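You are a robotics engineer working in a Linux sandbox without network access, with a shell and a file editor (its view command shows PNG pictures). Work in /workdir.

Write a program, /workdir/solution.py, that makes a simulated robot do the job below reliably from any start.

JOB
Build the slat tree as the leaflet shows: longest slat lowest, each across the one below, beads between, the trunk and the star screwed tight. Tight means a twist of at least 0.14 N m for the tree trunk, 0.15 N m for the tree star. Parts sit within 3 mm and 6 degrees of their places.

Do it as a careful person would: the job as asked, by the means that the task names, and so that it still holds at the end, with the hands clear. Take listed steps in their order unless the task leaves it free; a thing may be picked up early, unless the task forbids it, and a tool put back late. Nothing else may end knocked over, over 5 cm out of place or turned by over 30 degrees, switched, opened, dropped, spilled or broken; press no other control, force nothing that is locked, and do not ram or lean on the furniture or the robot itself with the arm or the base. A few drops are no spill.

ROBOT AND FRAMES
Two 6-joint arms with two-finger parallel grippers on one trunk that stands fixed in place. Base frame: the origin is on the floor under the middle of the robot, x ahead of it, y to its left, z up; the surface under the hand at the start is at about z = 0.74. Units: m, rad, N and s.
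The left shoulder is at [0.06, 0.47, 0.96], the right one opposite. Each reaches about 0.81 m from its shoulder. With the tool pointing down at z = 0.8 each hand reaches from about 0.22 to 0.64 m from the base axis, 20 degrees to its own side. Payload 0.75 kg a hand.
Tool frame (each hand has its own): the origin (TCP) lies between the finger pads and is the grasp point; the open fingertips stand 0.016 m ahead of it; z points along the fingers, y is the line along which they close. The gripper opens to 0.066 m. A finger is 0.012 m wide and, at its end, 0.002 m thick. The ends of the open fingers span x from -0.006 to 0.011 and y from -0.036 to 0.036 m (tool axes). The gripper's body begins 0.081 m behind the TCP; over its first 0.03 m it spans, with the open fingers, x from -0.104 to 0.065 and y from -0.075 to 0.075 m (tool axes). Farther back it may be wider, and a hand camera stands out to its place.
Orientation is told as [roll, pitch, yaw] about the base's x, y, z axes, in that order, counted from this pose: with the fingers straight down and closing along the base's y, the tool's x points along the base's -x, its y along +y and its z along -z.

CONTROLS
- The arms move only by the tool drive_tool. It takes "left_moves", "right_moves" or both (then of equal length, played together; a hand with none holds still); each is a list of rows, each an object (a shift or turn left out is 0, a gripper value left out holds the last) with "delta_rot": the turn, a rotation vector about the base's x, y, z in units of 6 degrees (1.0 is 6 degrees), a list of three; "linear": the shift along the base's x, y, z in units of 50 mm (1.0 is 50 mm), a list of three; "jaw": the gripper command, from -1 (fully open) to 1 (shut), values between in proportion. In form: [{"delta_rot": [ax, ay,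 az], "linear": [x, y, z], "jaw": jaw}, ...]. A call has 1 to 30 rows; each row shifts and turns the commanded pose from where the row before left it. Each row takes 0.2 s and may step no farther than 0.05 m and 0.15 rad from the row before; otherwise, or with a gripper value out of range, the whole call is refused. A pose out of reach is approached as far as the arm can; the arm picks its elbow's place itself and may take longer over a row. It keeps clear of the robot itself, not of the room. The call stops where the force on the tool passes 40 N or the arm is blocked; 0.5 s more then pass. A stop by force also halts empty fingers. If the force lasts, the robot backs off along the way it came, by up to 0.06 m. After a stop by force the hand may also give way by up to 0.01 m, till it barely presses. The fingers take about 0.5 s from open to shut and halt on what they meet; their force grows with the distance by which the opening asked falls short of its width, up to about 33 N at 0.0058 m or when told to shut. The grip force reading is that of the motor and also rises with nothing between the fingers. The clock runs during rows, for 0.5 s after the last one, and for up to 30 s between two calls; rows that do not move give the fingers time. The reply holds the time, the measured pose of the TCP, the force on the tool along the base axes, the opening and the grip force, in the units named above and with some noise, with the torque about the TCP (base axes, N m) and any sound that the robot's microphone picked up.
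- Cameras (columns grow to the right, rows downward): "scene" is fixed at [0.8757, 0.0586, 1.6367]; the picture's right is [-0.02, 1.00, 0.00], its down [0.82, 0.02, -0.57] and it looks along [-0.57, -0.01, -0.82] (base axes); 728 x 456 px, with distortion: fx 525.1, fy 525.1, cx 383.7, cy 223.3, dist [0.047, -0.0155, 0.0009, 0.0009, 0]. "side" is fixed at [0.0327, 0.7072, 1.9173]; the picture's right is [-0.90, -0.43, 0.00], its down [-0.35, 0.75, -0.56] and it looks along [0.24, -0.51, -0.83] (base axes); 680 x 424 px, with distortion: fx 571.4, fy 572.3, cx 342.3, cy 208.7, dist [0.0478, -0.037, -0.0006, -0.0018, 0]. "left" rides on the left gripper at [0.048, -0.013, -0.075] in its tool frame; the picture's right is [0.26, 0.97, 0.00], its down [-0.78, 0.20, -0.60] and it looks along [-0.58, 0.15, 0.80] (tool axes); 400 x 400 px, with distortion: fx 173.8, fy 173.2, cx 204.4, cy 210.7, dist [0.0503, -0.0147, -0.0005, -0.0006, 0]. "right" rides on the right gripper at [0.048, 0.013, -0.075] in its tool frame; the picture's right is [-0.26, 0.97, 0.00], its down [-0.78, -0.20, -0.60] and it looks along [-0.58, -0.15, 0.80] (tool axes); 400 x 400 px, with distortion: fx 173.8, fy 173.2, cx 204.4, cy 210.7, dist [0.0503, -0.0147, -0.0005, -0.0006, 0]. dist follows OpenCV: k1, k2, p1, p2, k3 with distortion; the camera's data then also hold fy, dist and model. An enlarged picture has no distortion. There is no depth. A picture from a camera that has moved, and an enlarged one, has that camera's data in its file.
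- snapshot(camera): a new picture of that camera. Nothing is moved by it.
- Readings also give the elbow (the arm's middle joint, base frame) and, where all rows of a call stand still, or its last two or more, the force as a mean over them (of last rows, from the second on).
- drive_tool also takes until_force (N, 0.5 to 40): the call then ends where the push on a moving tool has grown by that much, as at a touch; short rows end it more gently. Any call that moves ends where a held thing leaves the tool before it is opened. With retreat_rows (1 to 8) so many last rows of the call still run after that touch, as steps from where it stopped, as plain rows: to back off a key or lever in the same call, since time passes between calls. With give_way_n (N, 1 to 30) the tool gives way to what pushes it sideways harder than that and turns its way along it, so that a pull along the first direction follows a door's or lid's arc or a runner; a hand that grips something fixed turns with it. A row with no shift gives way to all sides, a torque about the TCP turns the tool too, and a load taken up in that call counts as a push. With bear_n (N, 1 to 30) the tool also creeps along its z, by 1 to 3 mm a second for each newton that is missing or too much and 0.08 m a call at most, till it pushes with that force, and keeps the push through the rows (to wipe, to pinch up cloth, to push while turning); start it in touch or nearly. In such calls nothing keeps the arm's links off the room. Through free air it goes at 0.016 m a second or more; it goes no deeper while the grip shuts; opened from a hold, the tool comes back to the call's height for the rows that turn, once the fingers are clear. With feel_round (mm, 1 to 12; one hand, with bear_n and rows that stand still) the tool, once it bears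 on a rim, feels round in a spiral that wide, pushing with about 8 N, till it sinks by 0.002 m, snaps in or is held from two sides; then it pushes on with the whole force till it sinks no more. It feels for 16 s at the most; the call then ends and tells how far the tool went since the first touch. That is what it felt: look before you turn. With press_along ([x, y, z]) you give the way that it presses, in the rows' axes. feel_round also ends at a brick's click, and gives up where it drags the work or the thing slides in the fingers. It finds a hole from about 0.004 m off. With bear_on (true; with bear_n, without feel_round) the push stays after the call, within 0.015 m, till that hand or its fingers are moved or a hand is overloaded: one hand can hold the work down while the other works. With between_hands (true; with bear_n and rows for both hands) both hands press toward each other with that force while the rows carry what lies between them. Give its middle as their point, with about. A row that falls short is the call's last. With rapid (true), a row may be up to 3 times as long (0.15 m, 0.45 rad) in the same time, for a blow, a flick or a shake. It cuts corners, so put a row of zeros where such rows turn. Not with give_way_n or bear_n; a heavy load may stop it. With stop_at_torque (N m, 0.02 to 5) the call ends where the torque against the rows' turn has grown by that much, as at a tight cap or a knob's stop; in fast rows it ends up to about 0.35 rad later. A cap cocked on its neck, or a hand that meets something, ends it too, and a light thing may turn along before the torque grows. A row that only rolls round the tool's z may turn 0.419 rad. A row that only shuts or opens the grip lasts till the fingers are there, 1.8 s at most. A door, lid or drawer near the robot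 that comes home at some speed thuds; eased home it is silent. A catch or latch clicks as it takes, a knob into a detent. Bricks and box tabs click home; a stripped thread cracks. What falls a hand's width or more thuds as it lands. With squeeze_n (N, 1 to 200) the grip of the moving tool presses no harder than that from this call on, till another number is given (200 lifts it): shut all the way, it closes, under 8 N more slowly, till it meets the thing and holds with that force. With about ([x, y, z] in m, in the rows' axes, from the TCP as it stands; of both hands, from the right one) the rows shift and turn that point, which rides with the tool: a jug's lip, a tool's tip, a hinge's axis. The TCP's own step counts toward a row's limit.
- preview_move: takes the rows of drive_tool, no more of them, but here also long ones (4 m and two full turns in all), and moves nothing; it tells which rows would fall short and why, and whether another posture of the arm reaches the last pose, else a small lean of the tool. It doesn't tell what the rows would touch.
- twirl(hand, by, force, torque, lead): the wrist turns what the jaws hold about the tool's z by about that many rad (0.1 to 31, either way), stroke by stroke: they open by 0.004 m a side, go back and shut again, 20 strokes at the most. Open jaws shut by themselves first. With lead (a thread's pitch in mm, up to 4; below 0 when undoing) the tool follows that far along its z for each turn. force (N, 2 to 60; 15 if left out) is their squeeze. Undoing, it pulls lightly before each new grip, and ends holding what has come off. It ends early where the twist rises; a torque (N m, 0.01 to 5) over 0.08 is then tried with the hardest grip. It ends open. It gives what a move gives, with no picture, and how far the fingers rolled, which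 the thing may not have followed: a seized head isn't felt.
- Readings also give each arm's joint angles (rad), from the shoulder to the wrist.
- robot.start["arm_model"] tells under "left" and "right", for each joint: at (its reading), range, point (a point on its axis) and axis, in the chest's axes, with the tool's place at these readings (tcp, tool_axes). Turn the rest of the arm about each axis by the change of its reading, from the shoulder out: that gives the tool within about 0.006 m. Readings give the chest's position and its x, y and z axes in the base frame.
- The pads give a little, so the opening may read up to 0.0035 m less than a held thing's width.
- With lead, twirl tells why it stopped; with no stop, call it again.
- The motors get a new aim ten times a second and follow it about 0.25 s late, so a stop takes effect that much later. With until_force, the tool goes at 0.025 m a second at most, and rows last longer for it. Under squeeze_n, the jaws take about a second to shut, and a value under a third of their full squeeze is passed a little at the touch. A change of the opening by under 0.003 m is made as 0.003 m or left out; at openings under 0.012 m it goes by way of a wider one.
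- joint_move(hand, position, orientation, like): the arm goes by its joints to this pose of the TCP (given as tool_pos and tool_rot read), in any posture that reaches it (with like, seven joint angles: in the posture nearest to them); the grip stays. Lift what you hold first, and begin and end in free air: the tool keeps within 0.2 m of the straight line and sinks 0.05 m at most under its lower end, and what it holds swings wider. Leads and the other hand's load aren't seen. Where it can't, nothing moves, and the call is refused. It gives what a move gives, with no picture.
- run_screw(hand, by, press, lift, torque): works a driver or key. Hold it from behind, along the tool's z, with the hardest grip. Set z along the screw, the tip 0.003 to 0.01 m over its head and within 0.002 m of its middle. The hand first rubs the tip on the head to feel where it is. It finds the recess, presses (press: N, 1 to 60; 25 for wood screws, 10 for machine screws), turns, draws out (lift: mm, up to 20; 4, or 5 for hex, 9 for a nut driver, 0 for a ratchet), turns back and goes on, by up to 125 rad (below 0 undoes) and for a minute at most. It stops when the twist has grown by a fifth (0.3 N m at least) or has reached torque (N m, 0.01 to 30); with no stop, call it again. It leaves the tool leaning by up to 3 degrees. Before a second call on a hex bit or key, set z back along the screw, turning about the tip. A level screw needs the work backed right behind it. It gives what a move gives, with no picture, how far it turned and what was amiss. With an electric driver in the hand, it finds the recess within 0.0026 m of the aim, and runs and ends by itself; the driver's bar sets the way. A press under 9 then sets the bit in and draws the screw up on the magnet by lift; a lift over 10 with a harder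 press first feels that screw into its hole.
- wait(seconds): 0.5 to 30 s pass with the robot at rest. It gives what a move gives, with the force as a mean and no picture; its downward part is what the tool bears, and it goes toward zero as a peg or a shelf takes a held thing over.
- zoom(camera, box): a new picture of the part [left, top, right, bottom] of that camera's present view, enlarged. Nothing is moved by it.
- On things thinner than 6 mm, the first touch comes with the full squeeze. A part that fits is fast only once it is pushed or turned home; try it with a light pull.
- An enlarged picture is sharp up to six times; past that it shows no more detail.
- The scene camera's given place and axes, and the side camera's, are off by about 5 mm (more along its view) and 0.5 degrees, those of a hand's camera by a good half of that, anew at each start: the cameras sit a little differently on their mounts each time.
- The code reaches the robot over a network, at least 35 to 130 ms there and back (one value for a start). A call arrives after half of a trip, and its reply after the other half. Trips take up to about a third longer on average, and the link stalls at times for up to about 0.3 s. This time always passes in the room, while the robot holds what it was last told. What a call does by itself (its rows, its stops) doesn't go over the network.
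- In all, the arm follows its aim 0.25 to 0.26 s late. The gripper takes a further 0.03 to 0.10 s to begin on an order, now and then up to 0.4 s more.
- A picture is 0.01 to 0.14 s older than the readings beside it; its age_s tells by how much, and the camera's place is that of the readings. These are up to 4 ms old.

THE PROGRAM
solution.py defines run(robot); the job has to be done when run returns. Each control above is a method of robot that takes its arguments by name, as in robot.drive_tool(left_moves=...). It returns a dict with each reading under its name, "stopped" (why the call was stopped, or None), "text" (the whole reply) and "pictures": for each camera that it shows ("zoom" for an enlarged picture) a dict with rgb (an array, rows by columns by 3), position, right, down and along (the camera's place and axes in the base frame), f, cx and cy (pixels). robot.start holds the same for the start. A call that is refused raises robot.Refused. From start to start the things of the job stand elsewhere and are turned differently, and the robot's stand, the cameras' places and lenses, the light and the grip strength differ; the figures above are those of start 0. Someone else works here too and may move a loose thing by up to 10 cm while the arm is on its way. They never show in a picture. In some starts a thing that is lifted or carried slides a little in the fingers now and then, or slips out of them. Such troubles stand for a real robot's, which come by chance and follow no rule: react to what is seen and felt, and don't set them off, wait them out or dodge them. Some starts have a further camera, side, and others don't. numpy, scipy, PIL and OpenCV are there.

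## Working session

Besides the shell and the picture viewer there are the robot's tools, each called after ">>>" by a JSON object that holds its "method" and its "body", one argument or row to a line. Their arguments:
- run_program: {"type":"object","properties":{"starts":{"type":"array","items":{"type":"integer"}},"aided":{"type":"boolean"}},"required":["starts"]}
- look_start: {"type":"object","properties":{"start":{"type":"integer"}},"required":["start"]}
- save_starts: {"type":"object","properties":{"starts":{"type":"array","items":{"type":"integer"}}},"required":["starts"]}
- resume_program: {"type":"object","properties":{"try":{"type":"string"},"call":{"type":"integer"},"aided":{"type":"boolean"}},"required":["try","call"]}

Start 0 reads:
clock: 0.0
left_tool_pos: [0.3645, 0.2024, 1.0052]
left_tool_rot: [0.009, 0.012, -0.004]
left_contact_force: [-0.6, 0.5, -0.8]
left_ft_torque: [-0.01, 0.01, 0.0]
left_finger_gap: 0.066
left_finger_force: 0.1
left_joint angles: [0.721, 0.176, 0.0, 1.529, 0.002, 1.452, 0.716]
left_elbow: [0.144, 0.3971, 1.245]
right_tool_pos: [0.3461, -0.0658, 1.0171]
right_tool_rot: [-0.014, 0.011, 0.004]
right_contact_force: [0.5, -0.5, -0.5]
right_ft_torque: [0.01, 0.03, -0.01]
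right_finger_gap: 0.066
right_finger_force: 0.1
right_joint angles: [0.955, 0.517, 0.0, 0.97, 0.0, 1.674, 0.949]
right_elbow: [0.1748, -0.3071, 1.1909]
chest position: [-0.0, -0.0002, 0.9601]
chest axes: [[1.0, -0.0004, 0.0], [0.0004, 1.0, 0.0], [0.0, 0.0, 1.0]]
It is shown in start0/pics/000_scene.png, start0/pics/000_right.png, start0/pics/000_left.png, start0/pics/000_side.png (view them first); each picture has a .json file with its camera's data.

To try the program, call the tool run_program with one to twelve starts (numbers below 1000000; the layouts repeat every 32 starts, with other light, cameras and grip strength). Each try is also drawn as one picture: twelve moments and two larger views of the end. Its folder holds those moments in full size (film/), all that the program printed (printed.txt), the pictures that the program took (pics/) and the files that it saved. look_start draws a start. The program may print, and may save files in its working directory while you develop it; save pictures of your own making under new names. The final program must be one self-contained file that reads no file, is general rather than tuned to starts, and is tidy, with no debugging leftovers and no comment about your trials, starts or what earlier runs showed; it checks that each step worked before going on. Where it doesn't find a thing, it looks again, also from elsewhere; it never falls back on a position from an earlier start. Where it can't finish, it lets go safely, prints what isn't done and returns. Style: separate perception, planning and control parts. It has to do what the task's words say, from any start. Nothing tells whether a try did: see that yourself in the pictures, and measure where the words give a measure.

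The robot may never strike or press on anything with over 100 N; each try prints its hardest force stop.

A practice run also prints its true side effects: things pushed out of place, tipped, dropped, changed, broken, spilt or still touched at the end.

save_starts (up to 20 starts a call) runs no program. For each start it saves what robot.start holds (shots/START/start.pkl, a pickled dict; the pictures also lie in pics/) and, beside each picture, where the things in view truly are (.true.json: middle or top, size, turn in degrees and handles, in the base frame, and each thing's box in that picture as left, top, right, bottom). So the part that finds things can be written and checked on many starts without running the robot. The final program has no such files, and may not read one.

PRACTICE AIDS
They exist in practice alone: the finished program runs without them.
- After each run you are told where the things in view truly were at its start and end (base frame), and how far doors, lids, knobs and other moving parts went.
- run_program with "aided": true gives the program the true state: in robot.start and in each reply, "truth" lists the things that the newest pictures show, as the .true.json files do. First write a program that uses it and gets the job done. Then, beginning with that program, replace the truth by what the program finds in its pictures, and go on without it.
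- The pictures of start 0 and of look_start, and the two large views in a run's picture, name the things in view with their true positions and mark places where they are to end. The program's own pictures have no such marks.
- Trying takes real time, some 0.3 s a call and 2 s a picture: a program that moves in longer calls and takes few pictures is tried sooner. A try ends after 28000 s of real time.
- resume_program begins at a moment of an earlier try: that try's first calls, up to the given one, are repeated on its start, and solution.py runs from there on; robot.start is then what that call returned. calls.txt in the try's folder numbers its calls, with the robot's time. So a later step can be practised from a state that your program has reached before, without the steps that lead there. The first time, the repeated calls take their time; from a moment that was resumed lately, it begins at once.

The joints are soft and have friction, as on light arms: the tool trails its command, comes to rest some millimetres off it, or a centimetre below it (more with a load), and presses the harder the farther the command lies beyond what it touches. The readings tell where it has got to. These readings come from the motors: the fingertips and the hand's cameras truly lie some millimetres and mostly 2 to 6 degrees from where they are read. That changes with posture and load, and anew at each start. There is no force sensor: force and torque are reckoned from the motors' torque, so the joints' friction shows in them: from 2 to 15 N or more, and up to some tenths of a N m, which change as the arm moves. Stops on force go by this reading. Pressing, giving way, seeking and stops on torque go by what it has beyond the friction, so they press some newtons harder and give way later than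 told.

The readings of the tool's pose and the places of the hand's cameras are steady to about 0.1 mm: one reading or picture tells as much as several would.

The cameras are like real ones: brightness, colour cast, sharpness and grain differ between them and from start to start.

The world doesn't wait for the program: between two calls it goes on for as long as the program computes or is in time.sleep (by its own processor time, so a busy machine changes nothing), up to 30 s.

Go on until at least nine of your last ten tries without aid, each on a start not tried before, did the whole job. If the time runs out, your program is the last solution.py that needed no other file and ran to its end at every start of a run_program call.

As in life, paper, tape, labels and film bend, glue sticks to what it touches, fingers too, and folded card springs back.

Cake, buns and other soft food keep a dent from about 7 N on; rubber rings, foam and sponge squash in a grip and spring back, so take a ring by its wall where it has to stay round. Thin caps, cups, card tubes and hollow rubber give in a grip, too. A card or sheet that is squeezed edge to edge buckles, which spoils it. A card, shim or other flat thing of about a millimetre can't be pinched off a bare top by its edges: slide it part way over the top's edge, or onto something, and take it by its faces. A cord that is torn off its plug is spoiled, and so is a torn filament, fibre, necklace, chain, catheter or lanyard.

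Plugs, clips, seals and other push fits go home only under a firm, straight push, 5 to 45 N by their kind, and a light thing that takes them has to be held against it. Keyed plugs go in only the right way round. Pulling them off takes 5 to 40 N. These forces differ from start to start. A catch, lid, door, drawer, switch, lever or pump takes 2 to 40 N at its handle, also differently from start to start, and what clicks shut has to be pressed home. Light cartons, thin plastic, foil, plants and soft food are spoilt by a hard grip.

```bash
cd /workdir; ls -laR . | head -60; nproc; free -g; python3 -c "import numpy, scipy, cv2, PIL, sys; print(sys.version, numpy.__version__, scipy.__version__, cv2.__version__, PIL.__version__)"; pip list 2>/dev/null | head -80
```

```text
.:
total 16
drwxr-xr-x  4 agent agent 4096 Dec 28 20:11 .
drwxr-xr-x 22 root  root  4096 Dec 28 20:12 ..
drwxr-xr-x  2 agent agent 4096 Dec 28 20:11 pics
drwxr-xr-x  3 agent agent 4096 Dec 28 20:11 start0

./pics:
total 8
drwxr-xr-x 2 agent agent 4096 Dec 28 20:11 .
drwxr-xr-x 4 agent agent 4096 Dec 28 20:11 ..

./start0:
total 12
drwxr-xr-x 3 agent agent 4096 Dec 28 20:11 .
drwxr-xr-x 4 agent agent 4096 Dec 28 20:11 ..
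drwxr-xr-x 2 agent agent 4096 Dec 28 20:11 pics

./start0/pics:
total 1496
drwxr-xr-x 2 agent agent   4096 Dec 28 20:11 .
drwxr-xr-x 3 agent agent   4096 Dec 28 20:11 ..
-rw-r--r-- 1 agent agent    278 Jan  1  1970 000_left.json
-rw-r--r-- 1 agent agent 256418 Jan  1  1970 000_left.png
-rw-r--r-- 1 agent agent    278 Jan  1  1970 000_right.json
-rw-r--r-- 1 agent agent 244298 Jan  1  1970 000_right.png
-rw-r--r-- 1 agent agent    271 Jan  1  1970 000_scene.json
-rw-r--r-- 1 agent agent 472696 Jan  1  1970 000_scene.png
-rw-r--r-- 1 agent agent    276 Jan  1  1970 000_side.json
-rw-r--r-- 1 agent agent 525327 Jan  1  1970 000_side.png
2
               total        used        free      shared  buff/cache   available
Mem:               3           0           3           0           0           3
Swap:              0           0           0
3.13.15 (main, Aug  5 2026, 12:25:43) [GCC 15.3.0] 2.3.5 1.16.1 4.12.0 12.3.0
```

View /workdir/start0/pics/000_scene.png

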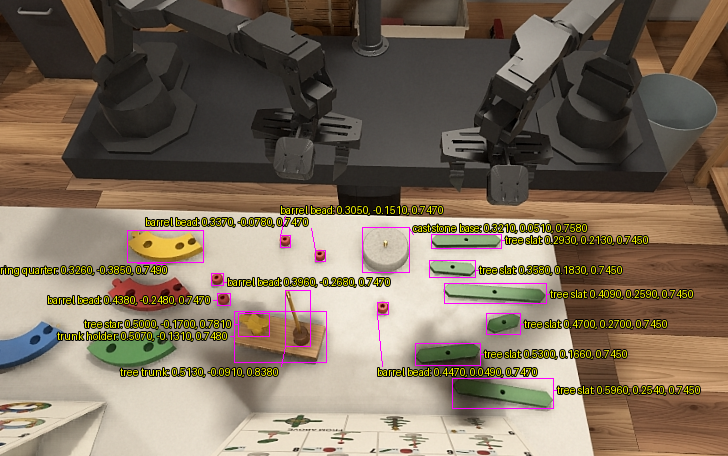

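View /workdir/start0/pics/000_side.png

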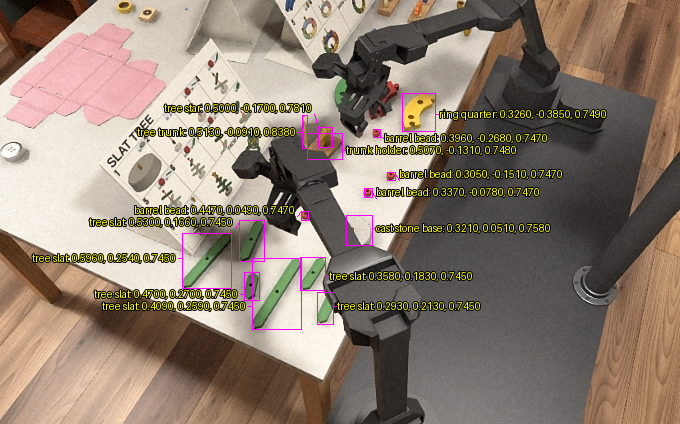

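View /workdir/start0/pics/000_left.png

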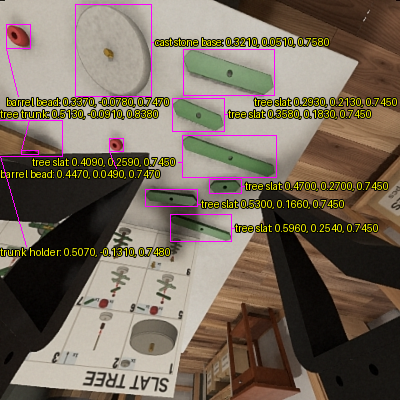

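View /workdir/start0/pics/000_right.png

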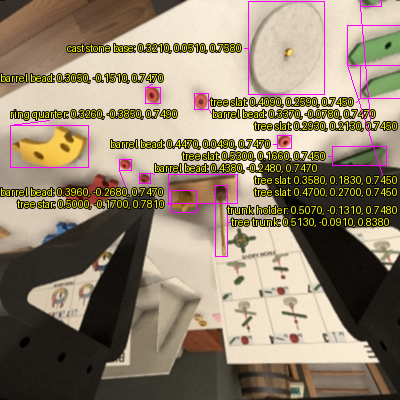

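>>> {"method": "save_starts", "body": {
  "starts": [0,1,2,3,4,5,6,7,8,9,10,11,12,13,14,15]
}}

```text
shots/0: start.pkl, pics/000_scene.true.json, pics/000_right.true.json, pics/000_left.true.json, pics/000_side.true.json
shots/1: start.pkl, pics/000_scene.true.json, pics/000_right.true.json, pics/000_left.true.json, pics/000_side.true.json
shots/2: start.pkl, pics/000_scene.true.json, pics/000_right.true.json, pics/000_left.true.json, pics/000_side.true.json
shots/3: start.pkl, pics/000_scene.true.json, pics/000_right.true.json, pics/000_left.true.json, pics/000_side.true.json
shots/4: start.pkl, pics/000_scene.true.json, pics/000_right.true.json, pics/000_left.true.json, pics/000_side.true.json
shots/5: start.pkl, pics/000_scene.true.json, pics/000_right.true.json, pics/000_left.true.json, pics/000_side.true.json
shots/6: start.pkl, pics/000_scene.true.json, pics/000_right.true.json, pics/000_left.true.json, pics/000_side.true.json
shots/7: start.pkl, pics/000_scene.true.json, pics/000_right.true.json, pics/000_left.true.json, pics/000_side.true.json
shots/8: start.pkl, pics/000_scene.true.json, pics/000_right.true.json, pics/000_left.true.json, pics/000_side.true.json
shots/9: start.pkl, pics/000_scene.true.json, pics/000_right.true.json, pics/000_left.true.json, pics/000_side.true.json
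shots/10: start.pkl, pics/000_scene.true.json, pics/000_right.true.json, pics/000_left.true.json, pics/000_side.true.json
shots/11: start.pkl, pics/000_scene.true.json, pics/000_right.true.json, pics/000_left.true.json, pics/000_side.true.json
shots/12: start.pkl, pics/000_scene.true.json, pics/000_right.true.json, pics/000_left.true.json, pics/000_side.true.json
shots/13: start.pkl, pics/000_scene.true.json, pics/000_right.true.json, pics/000_left.true.json, pics/000_side.true.json
shots/14: start.pkl, pics/000_scene.true.json, pics/000_right.true.json, pics/000_left.true.json, pics/000_side.true.json
shots/15: start.pkl, pics/000_scene.true.json, pics/000_right.true.json, pics/000_left.true.json, pics/000_side.true.json
```

```bash
cd /workdir; cat start0/pics/*.json; ls -R shots | head -40
```

```text
{"position": [0.3181, 0.1894, 1.0804], "right": [-0.2532, 0.9674, 0.0116], "down": [0.7828, 0.1978, 0.5901], "along": [0.5685, 0.1585, -0.8072], "f": 173.8, "cx": 204.4, "cy": 210.7, "fy": 173.2, "dist": [0.0503, -0.0147, -0.0005, -0.0006, 0], "model": "radial", "age_s": 0.042}{"position": [0.2983, -0.0525, 1.092], "right": [0.2507, 0.968, -0.0159], "down": [0.7822, -0.1929, 0.5924], "along": [0.5704, -0.161, -0.8055], "f": 173.8, "cx": 204.4, "cy": 210.7, "fy": 173.2, "dist": [0.0503, -0.0147, -0.0005, -0.0006, 0], "model": "radial", "age_s": 0.043}{"position": [0.8757, 0.0586, 1.6367], "right": [-0.022, 0.9998, 0.0], "down": [0.8198, 0.018, -0.5724], "along": [-0.5722, -0.0126, -0.82], "f": 525.1, "cx": 383.7, "cy": 223.3, "fy": 525.1, "dist": [0.047, -0.0155, 0.0009, 0.0009, 0], "model": "radial", "age_s": 0.069}{"position": [0.0327, 0.7072, 1.9173], "right": [-0.9038, -0.428, 0.0], "down": [-0.3535, 0.7465, -0.5637], "along": [0.2413, -0.5095, -0.826], "f": 571.4,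 "cx": 342.3, "cy": 208.7, "fy": 572.3, "dist": [0.0478, -0.037, -0.0006, -0.0018, 0], "model": "radial", "age_s": 0.078}shots:
0
1
10
11
12
13
14
15
2
3
4
5
6
7
8
9

shots/0:
pics
start.pkl

shots/0/pics:
000_left.json
000_left.png
000_left.true.json
000_right.json
000_right.png
000_right.true.json
000_scene.json
000_scene.png
000_scene.true.json
000_side.json
000_side.png
000_side.true.json

shots/1:
pics
start.pkl
```

>>> {"method": "save_starts", "body": {
  "starts": [16,17,18,19,20,21,22,23,24,25,26,27,28,29,30,31]
}}

```text
shots/16: start.pkl, pics/000_scene.true.json, pics/000_right.true.json, pics/000_left.true.json, pics/000_side.true.json
shots/17: start.pkl, pics/000_scene.true.json, pics/000_right.true.json, pics/000_left.true.json, pics/000_side.true.json
shots/18: start.pkl, pics/000_scene.true.json, pics/000_right.true.json, pics/000_left.true.json, pics/000_side.true.json
shots/19: start.pkl, pics/000_scene.true.json, pics/000_right.true.json, pics/000_left.true.json, pics/000_side.true.json
shots/20: start.pkl, pics/000_scene.true.json, pics/000_right.true.json, pics/000_left.true.json, pics/000_side.true.json
shots/21: start.pkl, pics/000_scene.true.json, pics/000_right.true.json, pics/000_left.true.json, pics/000_side.true.json
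shots/22: start.pkl, pics/000_scene.true.json, pics/000_right.true.json, pics/000_left.true.json, pics/000_side.true.json
shots/23: start.pkl, pics/000_scene.true.json, pics/000_right.true.json, pics/000_left.true.json, pics/000_side.true.json
shots/24: start.pkl, pics/000_scene.true.json, pics/000_right.true.json, pics/000_left.true.json, pics/000_side.true.json
shots/25: start.pkl, pics/000_scene.true.json, pics/000_right.true.json, pics/000_left.true.json, pics/000_side.true.json
shots/26: start.pkl, pics/000_scene.true.json, pics/000_right.true.json, pics/000_left.true.json, pics/000_side.true.json
shots/27: start.pkl, pics/000_scene.true.json, pics/000_right.true.json, pics/000_left.true.json, pics/000_side.true.json
shots/28: start.pkl, pics/000_scene.true.json, pics/000_right.true.json, pics/000_left.true.json, pics/000_side.true.json
shots/29: start.pkl, pics/000_scene.true.json, pics/000_right.true.json, pics/000_left.true.json, pics/000_side.true.json
shots/30: start.pkl, pics/000_scene.true.json, pics/000_right.true.json, pics/000_left.true.json, pics/000_side.true.json
shots/31: start.pkl, pics/000_scene.true.json, pics/000_right.true.json, pics/000_left.true.json, pics/000_side.true.json
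```

```bash
cd /workdir; cat shots/0/pics/000_scene.true.json; echo; cat shots/0/pics/000_left.true.json; echo; python3 -c "
import pickle
d=pickle.load(open('shots/0/start.pkl','rb'))
for k,v in d.items():
    if k=='pictures':
        for c,p in v.items(): print(c,{a:(b if a!='rgb' else b.shape) for a,b in p.items()})
    else: print(k,':',v)
"
```

```text
{"time_s": 0.0, "things": [{"name": "cast stone base", "centre": [0.321, 0.051, 0.758], "size": [0.094, 0.094, 0.037], "yaw": -18.0, "tilt": 0, "foot_top_z": [0.74, 0.777], "box": [362, 227, 409, 272]}, {"name": "tree slat", "centre": [0.409, 0.259, 0.745], "size": [0.19, 0.024, 0.011], "yaw": -92.0, "tilt": 0, "foot_top_z": [0.74, 0.751], "box": [444, 283, 546, 303]}, {"name": "barrel bead", "centre": [0.447, 0.049, 0.747], "size": [0.021, 0.021, 0.015], "yaw": 112.0, "tilt": 0, "foot_top_z": [0.74, 0.755], "box": [377, 302, 388, 314]}, {"name": "tree slat", "centre": [0.596, 0.254, 0.745], "size": [0.165, 0.024, 0.011], "yaw": -97.0, "tilt": 0, "foot_top_z": [0.74, 0.751], "box": [452, 378, 553, 408]}, {"name": "barrel bead", "centre": [0.337, -0.078, 0.747], "size": [0.021, 0.021, 0.015], "yaw": 45.0, "tilt": 0, "foot_top_z": [0.74, 0.755], "box": [315, 250, 325, 261]}, {"name": "tree slat", "centre": [0.293, 0.213, 0.745], "size": [0.14, 0.024, 0.011], "yaw": -88.0, "tilt": 0, "foot_top_z": [0.74, 0.751], "box": [431, 234, 501, 248]}, {"name": "barrel bead", "centre": [0.305, -0.151, 0.747], "size": [0.021, 0.021, 0.015], "yaw": 150.0, "tilt": 0, "foot_top_z": [0.74, 0.755], "box": [280, 235, 290, 247]}, {"name": "tree slat", "centre": [0.53, 0.166, 0.745], "size": [0.115, 0.024, 0.011], "yaw": -81.0, "tilt": 0, "foot_top_z": [0.74, 0.751], "box": [415, 343, 480, 365]}, {"name": "barrel bead", "centre": [0.438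, -0.248, 0.747], "size": [0.021, 0.021, 0.015], "yaw": -175.0, "tilt": 0, "foot_top_z": [0.74, 0.755], "box": [217, 293, 230, 305]}, {"name": "tree slat", "centre": [0.358, 0.183, 0.745], "size": [0.09, 0.024, 0.011], "yaw": -94.0, "tilt": 0, "foot_top_z": [0.74, 0.751], "box": [429, 260, 475, 277]}, {"name": "barrel bead", "centre": [0.396, -0.268, 0.747], "size": [0.021, 0.021, 0.015], "yaw": -148.0, "tilt": 0, "foot_top_z": [0.74, 0.755], "box": [211, 273, 223, 285]}, {"name": "tree slat", "centre": [0.47, 0.27, 0.745], "size": [0.065, 0.024, 0.011], "yaw": -71.0, "tilt": 0, "foot_top_z": [0.74, 0.751], "box": [486, 313, 520, 334]}, {"name": "tree trunk", "centre": [0.513, -0.091, 0.838], "size": [0.026, 0.026, 0.186], "yaw": 170.0, "tilt": 0, "foot_top_z": [0.745, 0.931], "box": [285, 290, 310, 346]}, {"name": "tree star", "centre": [0.5, -0.17, 0.781], "size": [0.053, 0.022, 0.067], "yaw": -100.0, "tilt": 0, "foot_top_z": [0.748, 0.815], "box": [238, 313, 269, 336]}, {"name": "trunk holder", "centre": [0.507, -0.131, 0.748], "size": [0.15, 0.06, 0.016], "yaw": -100.0, "tilt": 0, "foot_top_z": [0.74, 0.756], "box": [234, 311, 326, 362]}, {"name": "ring quarter", "centre": [0.326, -0.385, 0.749], "size": [0.148, 0.062, 0.018], "yaw": -92.0, "tilt": 0, "foot_top_z": [0.74, 0.758], "box": [127, 230, 203, 262]}]}
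{"time_s": 0.0, "things": [{"name": "cast stone base", "centre": [0.321, 0.051, 0.758], "size": [0.094, 0.094, 0.037], "yaw": -18.0, "tilt": 0, "foot_top_z": [0.74, 0.777], "box": [75, 4, 151, 96]}, {"name": "tree slat", "centre": [0.409, 0.259, 0.745], "size": [0.19, 0.024, 0.011], "yaw": -92.0, "tilt": 0, "foot_top_z": [0.74, 0.751], "box": [182, 135, 276, 177]}, {"name": "barrel bead", "centre": [0.447, 0.049, 0.747], "size": [0.021, 0.021, 0.015], "yaw": 112.0, "tilt": 0, "foot_top_z": [0.74, 0.755], "box": [109, 138, 123, 151]}, {"name": "tree slat", "centre": [0.596, 0.254, 0.745], "size": [0.165, 0.024, 0.011], "yaw": -97.0, "tilt": 0, "foot_top_z": [0.74, 0.751], "box": [170, 214, 231, 241]}, {"name": "barrel bead", "centre": [0.337, -0.078, 0.747], "size": [0.021, 0.021, 0.015], "yaw": 45.0, "tilt": 0, "foot_top_z": [0.74, 0.755], "box": [6, 24, 30, 48]}, {"name": "tree slat", "centre": [0.293, 0.213, 0.745], "size": [0.14, 0.024, 0.011], "yaw": -88.0, "tilt": 0, "foot_top_z": [0.74, 0.751], "box": [183, 49, 274, 95]}, {"name": "barrel bead", "centre": [0.305, -0.151, 0.747], "size": [0.021, 0.021, 0.015], "yaw": 150.0, "tilt": 0, "foot_top_z": [0.74, 0.755]}, {"name": "tree slat", "centre": [0.53, 0.166, 0.745], "size": [0.115, 0.024, 0.011], "yaw": -81.0, "tilt": 0, "foot_top_z": [0.74, 0.751], "box": [145, 189, 197, 206]}, {"name": "barrel bead", "centre": [0.438, -0.248, 0.747], "size": [0.021, 0.021, 0.015], "yaw": -175.0, "tilt": 0, "foot_top_z": [0.74, 0.755]}, {"name": "tree slat", "centre": [0.358, 0.183, 0.745], "size": [0.09, 0.024, 0.011], "yaw": -94.0, "tilt": 0, "foot_top_z": [0.74, 0.751], "box": [172, 98, 224, 131]}, {"name": "barrel bead", "centre": [0.396, -0.268, 0.747], "size": [0.021, 0.021, 0.015], "yaw": -148.0, "tilt": 0, "foot_top_z": [0.74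, 0.755]}, {"name": "tree slat", "centre": [0.47, 0.27, 0.745], "size": [0.065, 0.024, 0.011], "yaw": -71.0, "tilt": 0, "foot_top_z": [0.74, 0.751], "box": [209, 179, 241, 193]}, {"name": "tree trunk", "centre": [0.513, -0.091, 0.838], "size": [0.026, 0.026, 0.186], "yaw": 170.0, "tilt": 0, "foot_top_z": [0.745, 0.931], "box": [21, 150, 38, 154]}, {"name": "tree star", "centre": [0.5, -0.17, 0.781], "size": [0.053, 0.022, 0.067], "yaw": -100.0, "tilt": 0, "foot_top_z": [0.748, 0.815]}, {"name": "trunk holder", "centre": [0.507, -0.131, 0.748], "size": [0.15, 0.06, 0.016], "yaw": -100.0, "tilt": 0, "foot_top_z": [0.74, 0.756], "box": [-9, 120, 62, 156]}, {"name": "ring quarter", "centre": [0.326, -0.385, 0.749], "size": [0.148, 0.062, 0.018], "yaw": -92.0, "tilt": 0, "foot_top_z": [0.74, 0.758]}]}
stopped : None
text : clock: 0.0
left_tool_pos: [0.3645, 0.2024, 1.0052]
left_tool_rot: [0.009, 0.012, -0.004]
left_contact_force: [-0.6, 0.5, -0.8]
left_ft_torque: [-0.01, 0.01, 0.0]
left_finger_gap: 0.066
left_finger_force: 0.1
left_joint angles: [0.721, 0.176, 0.0, 1.529, 0.002, 1.452, 0.716]
left_elbow: [0.144, 0.3971, 1.245]
right_tool_pos: [0.3461, -0.0658, 1.0171]
right_tool_rot: [-0.014, 0.011, 0.004]
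right_contact_force: [0.5, -0.5, -0.5]
right_ft_torque: [0.01, 0.03, -0.01]
right_finger_gap: 0.066
right_finger_force: 0.1
right_joint angles: [0.955, 0.517, 0.0, 0.97, 0.0, 1.674, 0.949]
right_elbow: [0.1748, -0.3071, 1.1909]
chest position: [-0.0, -0.0002, 0.9601]
chest axes: [[1.0, -0.0004, 0.0], [0.0004, 1.0, 0.0], [0.0, 0.0, 1.0]]
clock : 0.0
left_tool_pos : [0.3645, 0.2024, 1.0052]
left_tool_rot : [0.009, 0.012, -0.004]
left_contact_force : [-0.6, 0.5, -0.8]
left_ft_torque : [-0.01, 0.01, 0.0]
left_finger_gap : 0.066
left_finger_force : 0.1
left_joint angles : [0.721, 0.176, 0.0, 1.529, 0.002, 1.452, 0.716]
left_elbow : [0.144, 0.3971, 1.245]
right_tool_pos : [0.3461, -0.0658, 1.0171]
right_tool_rot : [-0.014, 0.011, 0.004]
right_contact_force : [0.5, -0.5, -0.5]
right_ft_torque : [0.01, 0.03, -0.01]
right_finger_gap : 0.066
right_finger_force : 0.1
right_joint angles : [0.955, 0.517, 0.0, 0.97, 0.0, 1.674, 0.949]
right_elbow : [0.1748, -0.3071, 1.1909]
chest position : [-0.0, -0.0002, 0.9601]
chest axes : [[1.0, -0.0004, 0.0], [0.0004, 1.0, 0.0], [0.0, 0.0, 1.0]]
scene {'position': array([0.8757, 0.0586, 1.6367]), 'right': array([-0.022 ,  0.9998,  0.    ]), 'down': array([ 0.8198,  0.018 , -0.5724]), 'along': array([-0.5722, -0.0126, -0.82  ]), 'f': 525.1, 'cx': 383.7, 'cy': 223.3, 'fy': 525.1, 'dist': array([ 0.047 , -0.0155,  0.0009,  0.0009,  0.    ]), 'model': 'radial', 'age_s': 0.069, 'rgb': (456, 728, 3)}
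right {'position': array([ 0.2983, -0.0525,  1.092 ]), 'right': array([ 0.2507,  0.968 , -0.0159]), 'down': array([ 0.7822, -0.1929,  0.5924]), 'along': array([ 0.5704, -0.161 , -0.8055]), 'f': 173.8, 'cx': 204.4, 'cy': 210.7, 'fy': 173.2, 'dist': array([ 0.0503, -0.0147, -0.0005, -0.0006,  0.    ]), 'model': 'radial', 'age_s': 0.043, 'rgb': (400, 400, 3)}
left {'position': array([0.3181, 0.1894, 1.0804]), 'right': array([-0.2532,  0.9674,  0.0116]), 'down': array([0.7828, 0.1978, 0.5901]), 'along': array([ 0.5685,  0.1585, -0.8072]), 'f': 173.8, 'cx': 204.4, 'cy': 210.7, 'fy': 173.2, 'dist': array([ 0.0503, -0.0147, -0.0005, -0.0006,  0.    ]), 'model': 'radial', 'age_s': 0.042, 'rgb': (400, 400, 3)}
side {'position': array([0.0327, 0.7072, 1.9173]), 'right': array([-0.9038, -0.428 ,  0.    ]), 'down': array([-0.3535,  0.7465, -0.5637]), 'along': array([ 0.2413, -0.5095, -0.826 ]), 'f': 571.4, 'cx': 342.3, 'cy': 208.7, 'fy': 572.3, 'dist': array([ 0.0478, -0.037 , -0.0006, -0.0018,  0.    ]), 'model': 'radial', 'age_s': 0.078, 'rgb': (424, 680, 3)}
arm_model : {'left': {'at': [0.72012, 0.17575, 0.0, 1.52891, 0.00105, 1.45246, 0.71593], 'range': [[-3.05433, 3.05433], [-1.81514, 1.22173], [0.0, 0.0], [0.03491, 3.10669], [-3.05433, 3.05433], [-1.8326, 2.19911], [-3.05433, 3.05433]], 'point': [[0.06, 0.47, -0.0481], [0.06, 0.47, 0.0], [0.06, 0.47, 0.0], [0.1435, 0.3968, 0.285], [0.2925, 0.266, 0.2583], [0.367, 0.2007, 0.2449], [0.3657, 0.2017, 0.1402]], 'axis': [[0.0, 0.0, -1.0], [0.6595, 0.7517, 0.0], [0.0, 0.0, 0.0], [0.6595, 0.7517, 0.0], [-0.745, 0.6536, 0.1335], [0.6594, 0.7518, -0.0011], [0.0124, -0.0094, 0.9999]], 'slides': [False, False, False, False, False, False, False], 'tcp': [0.3646, 0.2026, 0.0452], 'tool_axes': [[-0.9999, 0.0033, 0.0116], [0.0034, 1.0, 0.0094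], [-0.0116, 0.0094, -0.9999]]}, 'right': {'at': [0.95504, 0.51627, 0.0, 0.9697, 0.00087, 1.67307, 0.94963], 'range': [[-3.05433, 3.05433], [-1.81514, 1.22173], [0.0, 0.0], [0.03491, 3.10669], [-3.05433, 3.05433], [-1.8326, 2.19911], [-3.05433, 3.05433]], 'point': [[0.06, -0.47, -0.048], [0.06, -0.47, 0.0], [0.06, -0.47, 0.0], [0.1754, -0.3068, 0.2315], [0.2905, -0.1441, 0.2484], [0.3481, -0.0628, 0.2569], [0.3469, -0.0642, 0.1522]], 'axis': [[0.0, 0.0, 1.0], [-0.8164, 0.5775, 0.0], [0.0, 0.0, 0.0], [-0.8164, 0.5775, 0.0], [0.5754, 0.8135, 0.0846], [-0.8164, 0.5775, 0.0009], [-0.0108, -0.0138, -0.9998]], 'slides': [False, False, False, False, False, False, False], 'tcp': [0.346, -0.0655, 0.0572], 'tool_axes': [[-0.9999, -0.0046, 0.0101], [-0.0048, 0.9999, -0.0138], [-0.01, -0.0138, -0.9999]]}}
```

```bash
cd /workdir; mkdir -p dev; cat > dev/mont.py <<'E'
import pickle, numpy as np, cv2, json, os
from PIL import Image
for g in range(4):
    ims=[]
    for s in range(g*8,g*8+8):
        d=pickle.load(open(f'shots/{s}/start.pkl','rb'))
        im=d['pictures']['scene']['rgb'].copy()
        im=cv2.resize(im,(728,456))
        cv2.putText(im,str(s)+' '+','.join(d['pictures']),(5,20),0,0.6,(255,255,0),2)
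        ims.append(im)
    Image.fromarray(np.vstack([np.hstack(ims[i:i+2]) for i in range(0,8,2)])).save(f'dev/m{g}.png')
for s in range(32):
    d=pickle.load(open(f'shots/{s}/start.pkl','rb'))
    p=d['pictures']['scene']
    t=json.load(open(f'shots/{s}/pics/000_scene.true.json'))['things']
    print(s,list(d['pictures']),p['position'],p['rgb'].shape,p['f'],d['chest position'],d['left_tool_pos'],d['right_tool_pos'])
    print('   ',[ (x['name'][-5:],x['centre'],x['size'][0]) for x in t if x['name'] in('cast stone base','tree trunk','tree star')], sum(x['name']=='tree slat' for x in t), sum(x['name']=='barrel bead' for x in t))
E
python3 dev/mont.py
```

```text
0 ['scene', 'right', 'left', 'side'] [0.8757 0.0586 1.6367] (456, 728, 3) 525.1 [-0.0, -0.0002, 0.9601] [0.3645, 0.2024, 1.0052] [0.3461, -0.0658, 1.0171]
    [(' base', [0.321, 0.051, 0.758], 0.094), ('trunk', [0.513, -0.091, 0.838], 0.026), (' star', [0.5, -0.17, 0.781], 0.053)] 6 5
1 ['scene', 'right', 'left', 'side'] [0.0747 0.7448 1.3808] (456, 728, 3) 624.2 [0.0001, -0.0001, 0.9599] [0.3223, 0.1447, 1.0312] [0.2772, -0.0794, 1.0494]
    [(' base', [0.48, -0.001, 0.758], 0.094), ('trunk', [0.501, -0.162, 0.838], 0.026), (' star', [0.507, -0.241, 0.781], 0.053)] 6 5
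2 ['scene', 'right', 'left', 'side'] [0.9433 0.1666 1.4391] (456, 728, 3) 555.6 [-0.0001, 0.0001, 0.96] [0.2706, 0.1017, 1.0643] [0.3585, -0.2141, 1.0598]
    [(' base', [0.414, -0.03, 0.758], 0.094), ('trunk', [0.446, -0.194, 0.838], 0.026), (' star', [0.474, -0.269, 0.781], 0.053)] 6 5
3 ['scene', 'right', 'left', 'side'] [ 0.8387 -0.4007  1.4212] (456, 728, 3) 494.3 [0.0, 0.0, 0.96] [0.3628, 0.2062, 1.022] [0.2737, -0.0901, 1.0531]
    [(' base', [0.437, 0.06, 0.758], 0.094), ('trunk', [0.556, -0.157, 0.838], 0.026), (' star', [0.553, -0.237, 0.781], 0.053)] 6 5
4 ['scene', 'right', 'left', 'side'] [-0.062   0.3854  1.59  ] (456, 728, 3) 624.2 [-0.0, 0.0001, 0.96] [0.4059, 0.2218, 1.0063] [0.385, -0.1582, 0.9781]
    [(' base', [0.308, -0.024, 0.758], 0.094), ('trunk', [0.519, -0.098, 0.838], 0.026), (' star', [0.55, -0.171, 0.781], 0.053)] 6 5
5 ['scene', 'right', 'left', 'side'] [-0.3972 -0.3455  1.7221] (456, 728, 3) 624.2 [0.0002, -0.0001, 0.9601] [0.4165, 0.3422, 0.992] [0.3523, -0.0059, 0.9548]
    [(' base', [0.391, 0.109, 0.758], 0.094), ('trunk', [0.493, -0.06, 0.838], 0.026), (' star', [0.476, -0.138, 0.781], 0.053)] 6 5
6 ['scene', 'right', 'left', 'side'] [0.21   0.7515 1.3784] (456, 728, 3) 575.3 [0.0002, -0.0001, 0.9601] [0.3191, 0.152, 1.0166] [0.328, -0.1285, 0.9992]
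    [(' base', [0.409, 0.044, 0.758], 0.094), ('trunk', [0.442, -0.125, 0.838], 0.026), (' star', [0.446, -0.205, 0.781], 0.053)] 6 5
7 ['scene', 'right', 'left', 'side'] [ 0.2429 -0.6199  1.3889] (456, 728, 3) 541.4 [0.0, 0.0, 0.96] [0.3722, 0.1876, 1.0002] [0.3351, -0.1085, 1.011]
    [(' base', [0.439, 0.083, 0.758], 0.094), ('trunk', [0.61, -0.128, 0.838], 0.026), (' star', [0.58, -0.202, 0.781], 0.053)] 6 5
8 ['scene', 'right', 'left', 'side'] [-0.1796  0.4549  1.3657] (456, 728, 3) 624.2 [-0.0001, -0.0001, 0.96] [0.3732, 0.1861, 1.0169] [0.3149, -0.1602, 1.0722]
    [(' base', [0.399, -0.002, 0.758], 0.094), ('trunk', [0.52, -0.07, 0.838], 0.026), (' star', [0.527, -0.149, 0.781], 0.053)] 6 5
9 ['scene', 'right', 'left', 'side'] [0.1607 0.7414 1.4947] (456, 728, 3) 611.6 [-0.0001, 0.0, 0.9599] [0.36, 0.2108, 0.9866] [0.3494, -0.0434, 0.9987]
    [(' base', [0.493, 0.083, 0.758], 0.094), ('trunk', [0.549, -0.064, 0.838], 0.026), (' star', [0.552, -0.144, 0.781], 0.053)] 6 5
10 ['scene', 'right', 'left', 'side'] [0.2163 0.7207 1.438 ] (456, 728, 3) 618.4 [0.0, 0.0001, 0.96] [0.3697, 0.1937, 1.0051] [0.3433, -0.0762, 1.0088]
    [(' base', [0.564, 0.093, 0.758], 0.094), ('trunk', [0.545, -0.049, 0.838], 0.026), (' star', [0.562, -0.127, 0.781], 0.053)] 6 5
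11 ['scene', 'right', 'left', 'side'] [ 0.1882 -0.931   1.737 ] (456, 728, 3) 624.2 [0.0001, -0.0001, 0.9601] [0.3253, 0.1371, 1.0377] [0.305, -0.1795, 1.0757]
    [(' base', [0.392, -0.035, 0.758], 0.094), ('trunk', [0.513, -0.197, 0.838], 0.026), (' star', [0.5, -0.276, 0.781], 0.053)] 6 5
12 ['scene', 'right', 'left', 'side'] [ 0.347  -1.011   1.4993] (456, 728, 3) 624.2 [0.0, -0.0, 0.9599] [0.3258, 0.1374, 1.0319] [0.3943, -0.1325, 0.9561]
    [(' base', [0.401, 0.001, 0.758], 0.094), ('trunk', [0.555, -0.165, 0.838], 0.026), (' star', [0.599, -0.231, 0.781], 0.053)] 6 5
13 ['scene', 'right', 'left', 'side'] [0.9023 0.2574 1.5459] (456, 728, 3) 500.4 [0.0, 0.0, 0.9602] [0.4052, 0.2761, 1.0313] [0.3439, -0.0775, 1.0316]
    [(' base', [0.474, 0.051, 0.758], 0.094), ('trunk', [0.553, -0.073, 0.838], 0.026), (' star', [0.549, -0.153, 0.781], 0.053)] 6 5
14 ['scene', 'right', 'left', 'side'] [ 0.35   -0.8144  1.3863] (456, 728, 3) 545.3 [0.0, -0.0001, 0.9602] [0.3439, 0.0756, 1.0193] [0.3617, -0.2069, 1.0058]
    [(' base', [0.429, -0.038, 0.758], 0.094), ('trunk', [0.455, -0.242, 0.838], 0.026), (' star', [0.449, -0.322, 0.781], 0.053)] 6 5
15 ['scene', 'right', 'left', 'side'] [0.1197 0.7268 1.4046] (456, 728, 3) 546.0 [0.0003, -0.0002, 0.96] [0.3459, 0.2342, 1.074] [0.3485, -0.0525, 0.9786]
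    [(' base', [0.59, 0.116, 0.758], 0.094), ('trunk', [0.54, -0.126, 0.838], 0.026), (' star', [0.535, -0.206, 0.781], 0.053)] 6 5
16 ['scene', 'right', 'left', 'side'] [ 1.0333 -0.0689  1.4665] (456, 728, 3) 537.5 [0.0, -0.0, 0.9598] [0.3877, 0.2534, 1.0275] [0.3347, -0.1104, 1.0092]
    [(' base', [0.477, 0.081, 0.758], 0.094), ('trunk', [0.528, -0.069, 0.838], 0.026), (' star', [0.497, -0.143, 0.781], 0.053)] 6 5
17 ['scene', 'right', 'left', 'side'] [ 0.7916 -0.1045  1.6055] (456, 728, 3) 584.2 [0.0001, 0.0001, 0.9601] [0.2728, 0.0951, 1.0594] [0.3121, -0.1652, 1.0603]
    [(' base', [0.456, -0.017, 0.758], 0.094), ('trunk', [0.449, -0.193, 0.838], 0.026), (' star', [0.465, -0.272, 0.781], 0.053)] 6 5
18 ['scene', 'right', 'left', 'side'] [0.6912 0.7226 1.3438] (456, 728, 3) 521.0 [-0.0001, 0.0, 0.9599] [0.36, 0.2883, 0.9782] [0.3503, -0.0272, 0.9553]
    [(' base', [0.388, 0.093, 0.758], 0.094), ('trunk', [0.497, -0.034, 0.838], 0.026), (' star', [0.525, -0.109, 0.781], 0.053)] 6 5
19 ['scene', 'right', 'left', 'side'] [0.2404 0.6492 1.3972] (456, 728, 3) 533.8 [-0.0, -0.0002, 0.9602] [0.3329, 0.1158, 1.019] [0.3194, -0.1502, 1.0333]
    [(' base', [0.357, -0.018, 0.758], 0.094), ('trunk', [0.54, -0.215, 0.838], 0.026), (' star', [0.514, -0.291, 0.781], 0.053)] 6 5
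20 ['scene', 'right', 'left', 'side'] [ 0.9633 -0.2806  1.4751] (456, 728, 3) 522.5 [-0.0001, 0.0001, 0.9599] [0.3369, 0.1042, 1.0031] [0.3171, -0.1543, 1.0582]
    [(' base', [0.478, -0.031, 0.758], 0.094), ('trunk', [0.499, -0.169, 0.838], 0.026), (' star', [0.534, -0.241, 0.781], 0.053)] 6 5
21 ['scene', 'right', 'left', 'side'] [ 0.7369 -0.3062  1.5722] (456, 728, 3) 503.2 [0.0, 0.0, 0.9599] [0.331, 0.1232, 1.0141] [0.3676, -0.1971, 1.0222]
    [(' base', [0.417, -0.035, 0.758], 0.094), ('trunk', [0.442, -0.221, 0.838], 0.026), (' star', [0.482, -0.291, 0.781], 0.053)] 6 5
22 ['scene', 'right', 'left', 'side'] [1.0041 0.2644 1.3848] (456, 728, 3) 532.9 [0.0, 0.0, 0.9599] [0.3976, 0.2174, 0.9779] [0.2774, -0.0772, 1.048]
    [(' base', [0.377, 0.056, 0.758], 0.094), ('trunk', [0.517, -0.121, 0.838], 0.026), (' star', [0.479, -0.191, 0.781], 0.053)] 6 5
23 ['scene', 'right', 'left', 'side'] [ 0.8869 -0.1906  1.4931] (456, 728, 3) 504.3 [0.0001, -0.0002, 0.9599] [0.3626, 0.2078, 1.0244] [0.3429, -0.0803, 0.9775]
    [(' base', [0.487, 0.0, 0.758], 0.094), ('trunk', [0.561, -0.13, 0.838], 0.026), (' star', [0.557, -0.21, 0.781], 0.053)] 6 5
24 ['scene', 'right', 'left', 'side'] [0.2853 0.5883 1.5685] (456, 728, 3) 533.4 [-0.0, 0.0, 0.9599] [0.2619, 0.1236, 1.0712] [0.3456, -0.0694, 1.0067]
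    [(' base', [0.479, 0.035, 0.758], 0.094), ('trunk', [0.608, -0.062, 0.838], 0.026), (' star', [0.599, -0.142, 0.781], 0.053)] 6 5
25 ['scene', 'right', 'left', 'side'] [0.1326 0.7088 1.3463] (456, 728, 3) 624.2 [-0.0, 0.0, 0.9601] [0.3601, 0.211, 1.0441] [0.2738, -0.0898, 1.0533]
    [(' base', [0.357, 0.017, 0.758], 0.094), ('trunk', [0.61, -0.041, 0.838], 0.026), (' star', [0.605, -0.121, 0.781], 0.053)] 6 5
26 ['scene', 'right', 'left', 'side'] [-0.1556  0.482   1.3284] (456, 728, 3) 624.2 [-0.0, -0.0, 0.9601] [0.3587, 0.2137, 1.0033] [0.399, -0.1188, 0.9564]
    [(' base', [0.373, 0.022, 0.758], 0.094), ('trunk', [0.578, -0.035, 0.838], 0.026), (' star', [0.595, -0.113, 0.781], 0.053)] 6 5
27 ['scene', 'right', 'left', 'side'] [0.1994 0.8028 1.3149] (456, 728, 3) 543.3 [-0.0, 0.0003, 0.9598] [0.4272, 0.2812, 1.0062] [0.3372, -0.1013, 1.0098]
    [(' base', [0.352, 0.049, 0.758], 0.094), ('trunk', [0.618, -0.068, 0.838], 0.026), (' star', [0.579, -0.138, 0.781], 0.053)] 6 5
28 ['scene', 'right', 'left', 'side'] [0.3385 0.4782 1.5628] (456, 728, 3) 525.5 [0.0001, -0.0001, 0.9602] [0.2814, 0.0663, 1.0809] [0.3141, -0.1599, 1.0582]
    [(' base', [0.399, -0.025, 0.758], 0.094), ('trunk', [0.495, -0.207, 0.838], 0.026), (' star', [0.491, -0.287, 0.781], 0.053)] 6 5
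29 ['scene', 'right', 'left', 'side'] [ 0.9833 -0.5141  1.7796] (456, 728, 3) 624.2 [0.0001, -0.0002, 0.96] [0.4317, 0.3043, 1.023] [0.2833, -0.0527, 1.0609]
    [(' base', [0.438, 0.048, 0.758], 0.094), ('trunk', [0.539, -0.089, 0.838], 0.026), (' star', [0.57, -0.162, 0.781], 0.053)] 6 5
30 ['scene', 'right', 'left', 'side'] [ 1.0497 -0.09    1.3445] (456, 728, 3) 614.0 [-0.0, 0.0001, 0.96] [0.3443, 0.0752, 1.0198] [0.3621, -0.2074, 1.0026]
    [(' base', [0.373, -0.107, 0.758], 0.094), ('trunk', [0.483, -0.267, 0.838], 0.026), (' star', [0.48, -0.347, 0.781], 0.053)] 6 5
31 ['scene', 'right', 'left', 'side'] [ 0.4229 -0.5452  1.4986] (456, 728, 3) 515.3 [-0.0001, -0.0, 0.9601] [0.372, 0.1883, 1.0097] [0.3239, -0.1393, 0.9915]
    [(' base', [0.565, 0.026, 0.758], 0.094), ('trunk', [0.642, -0.115, 0.838], 0.026), (' star', [0.641, -0.195, 0.781], 0.053)] 6 5
```

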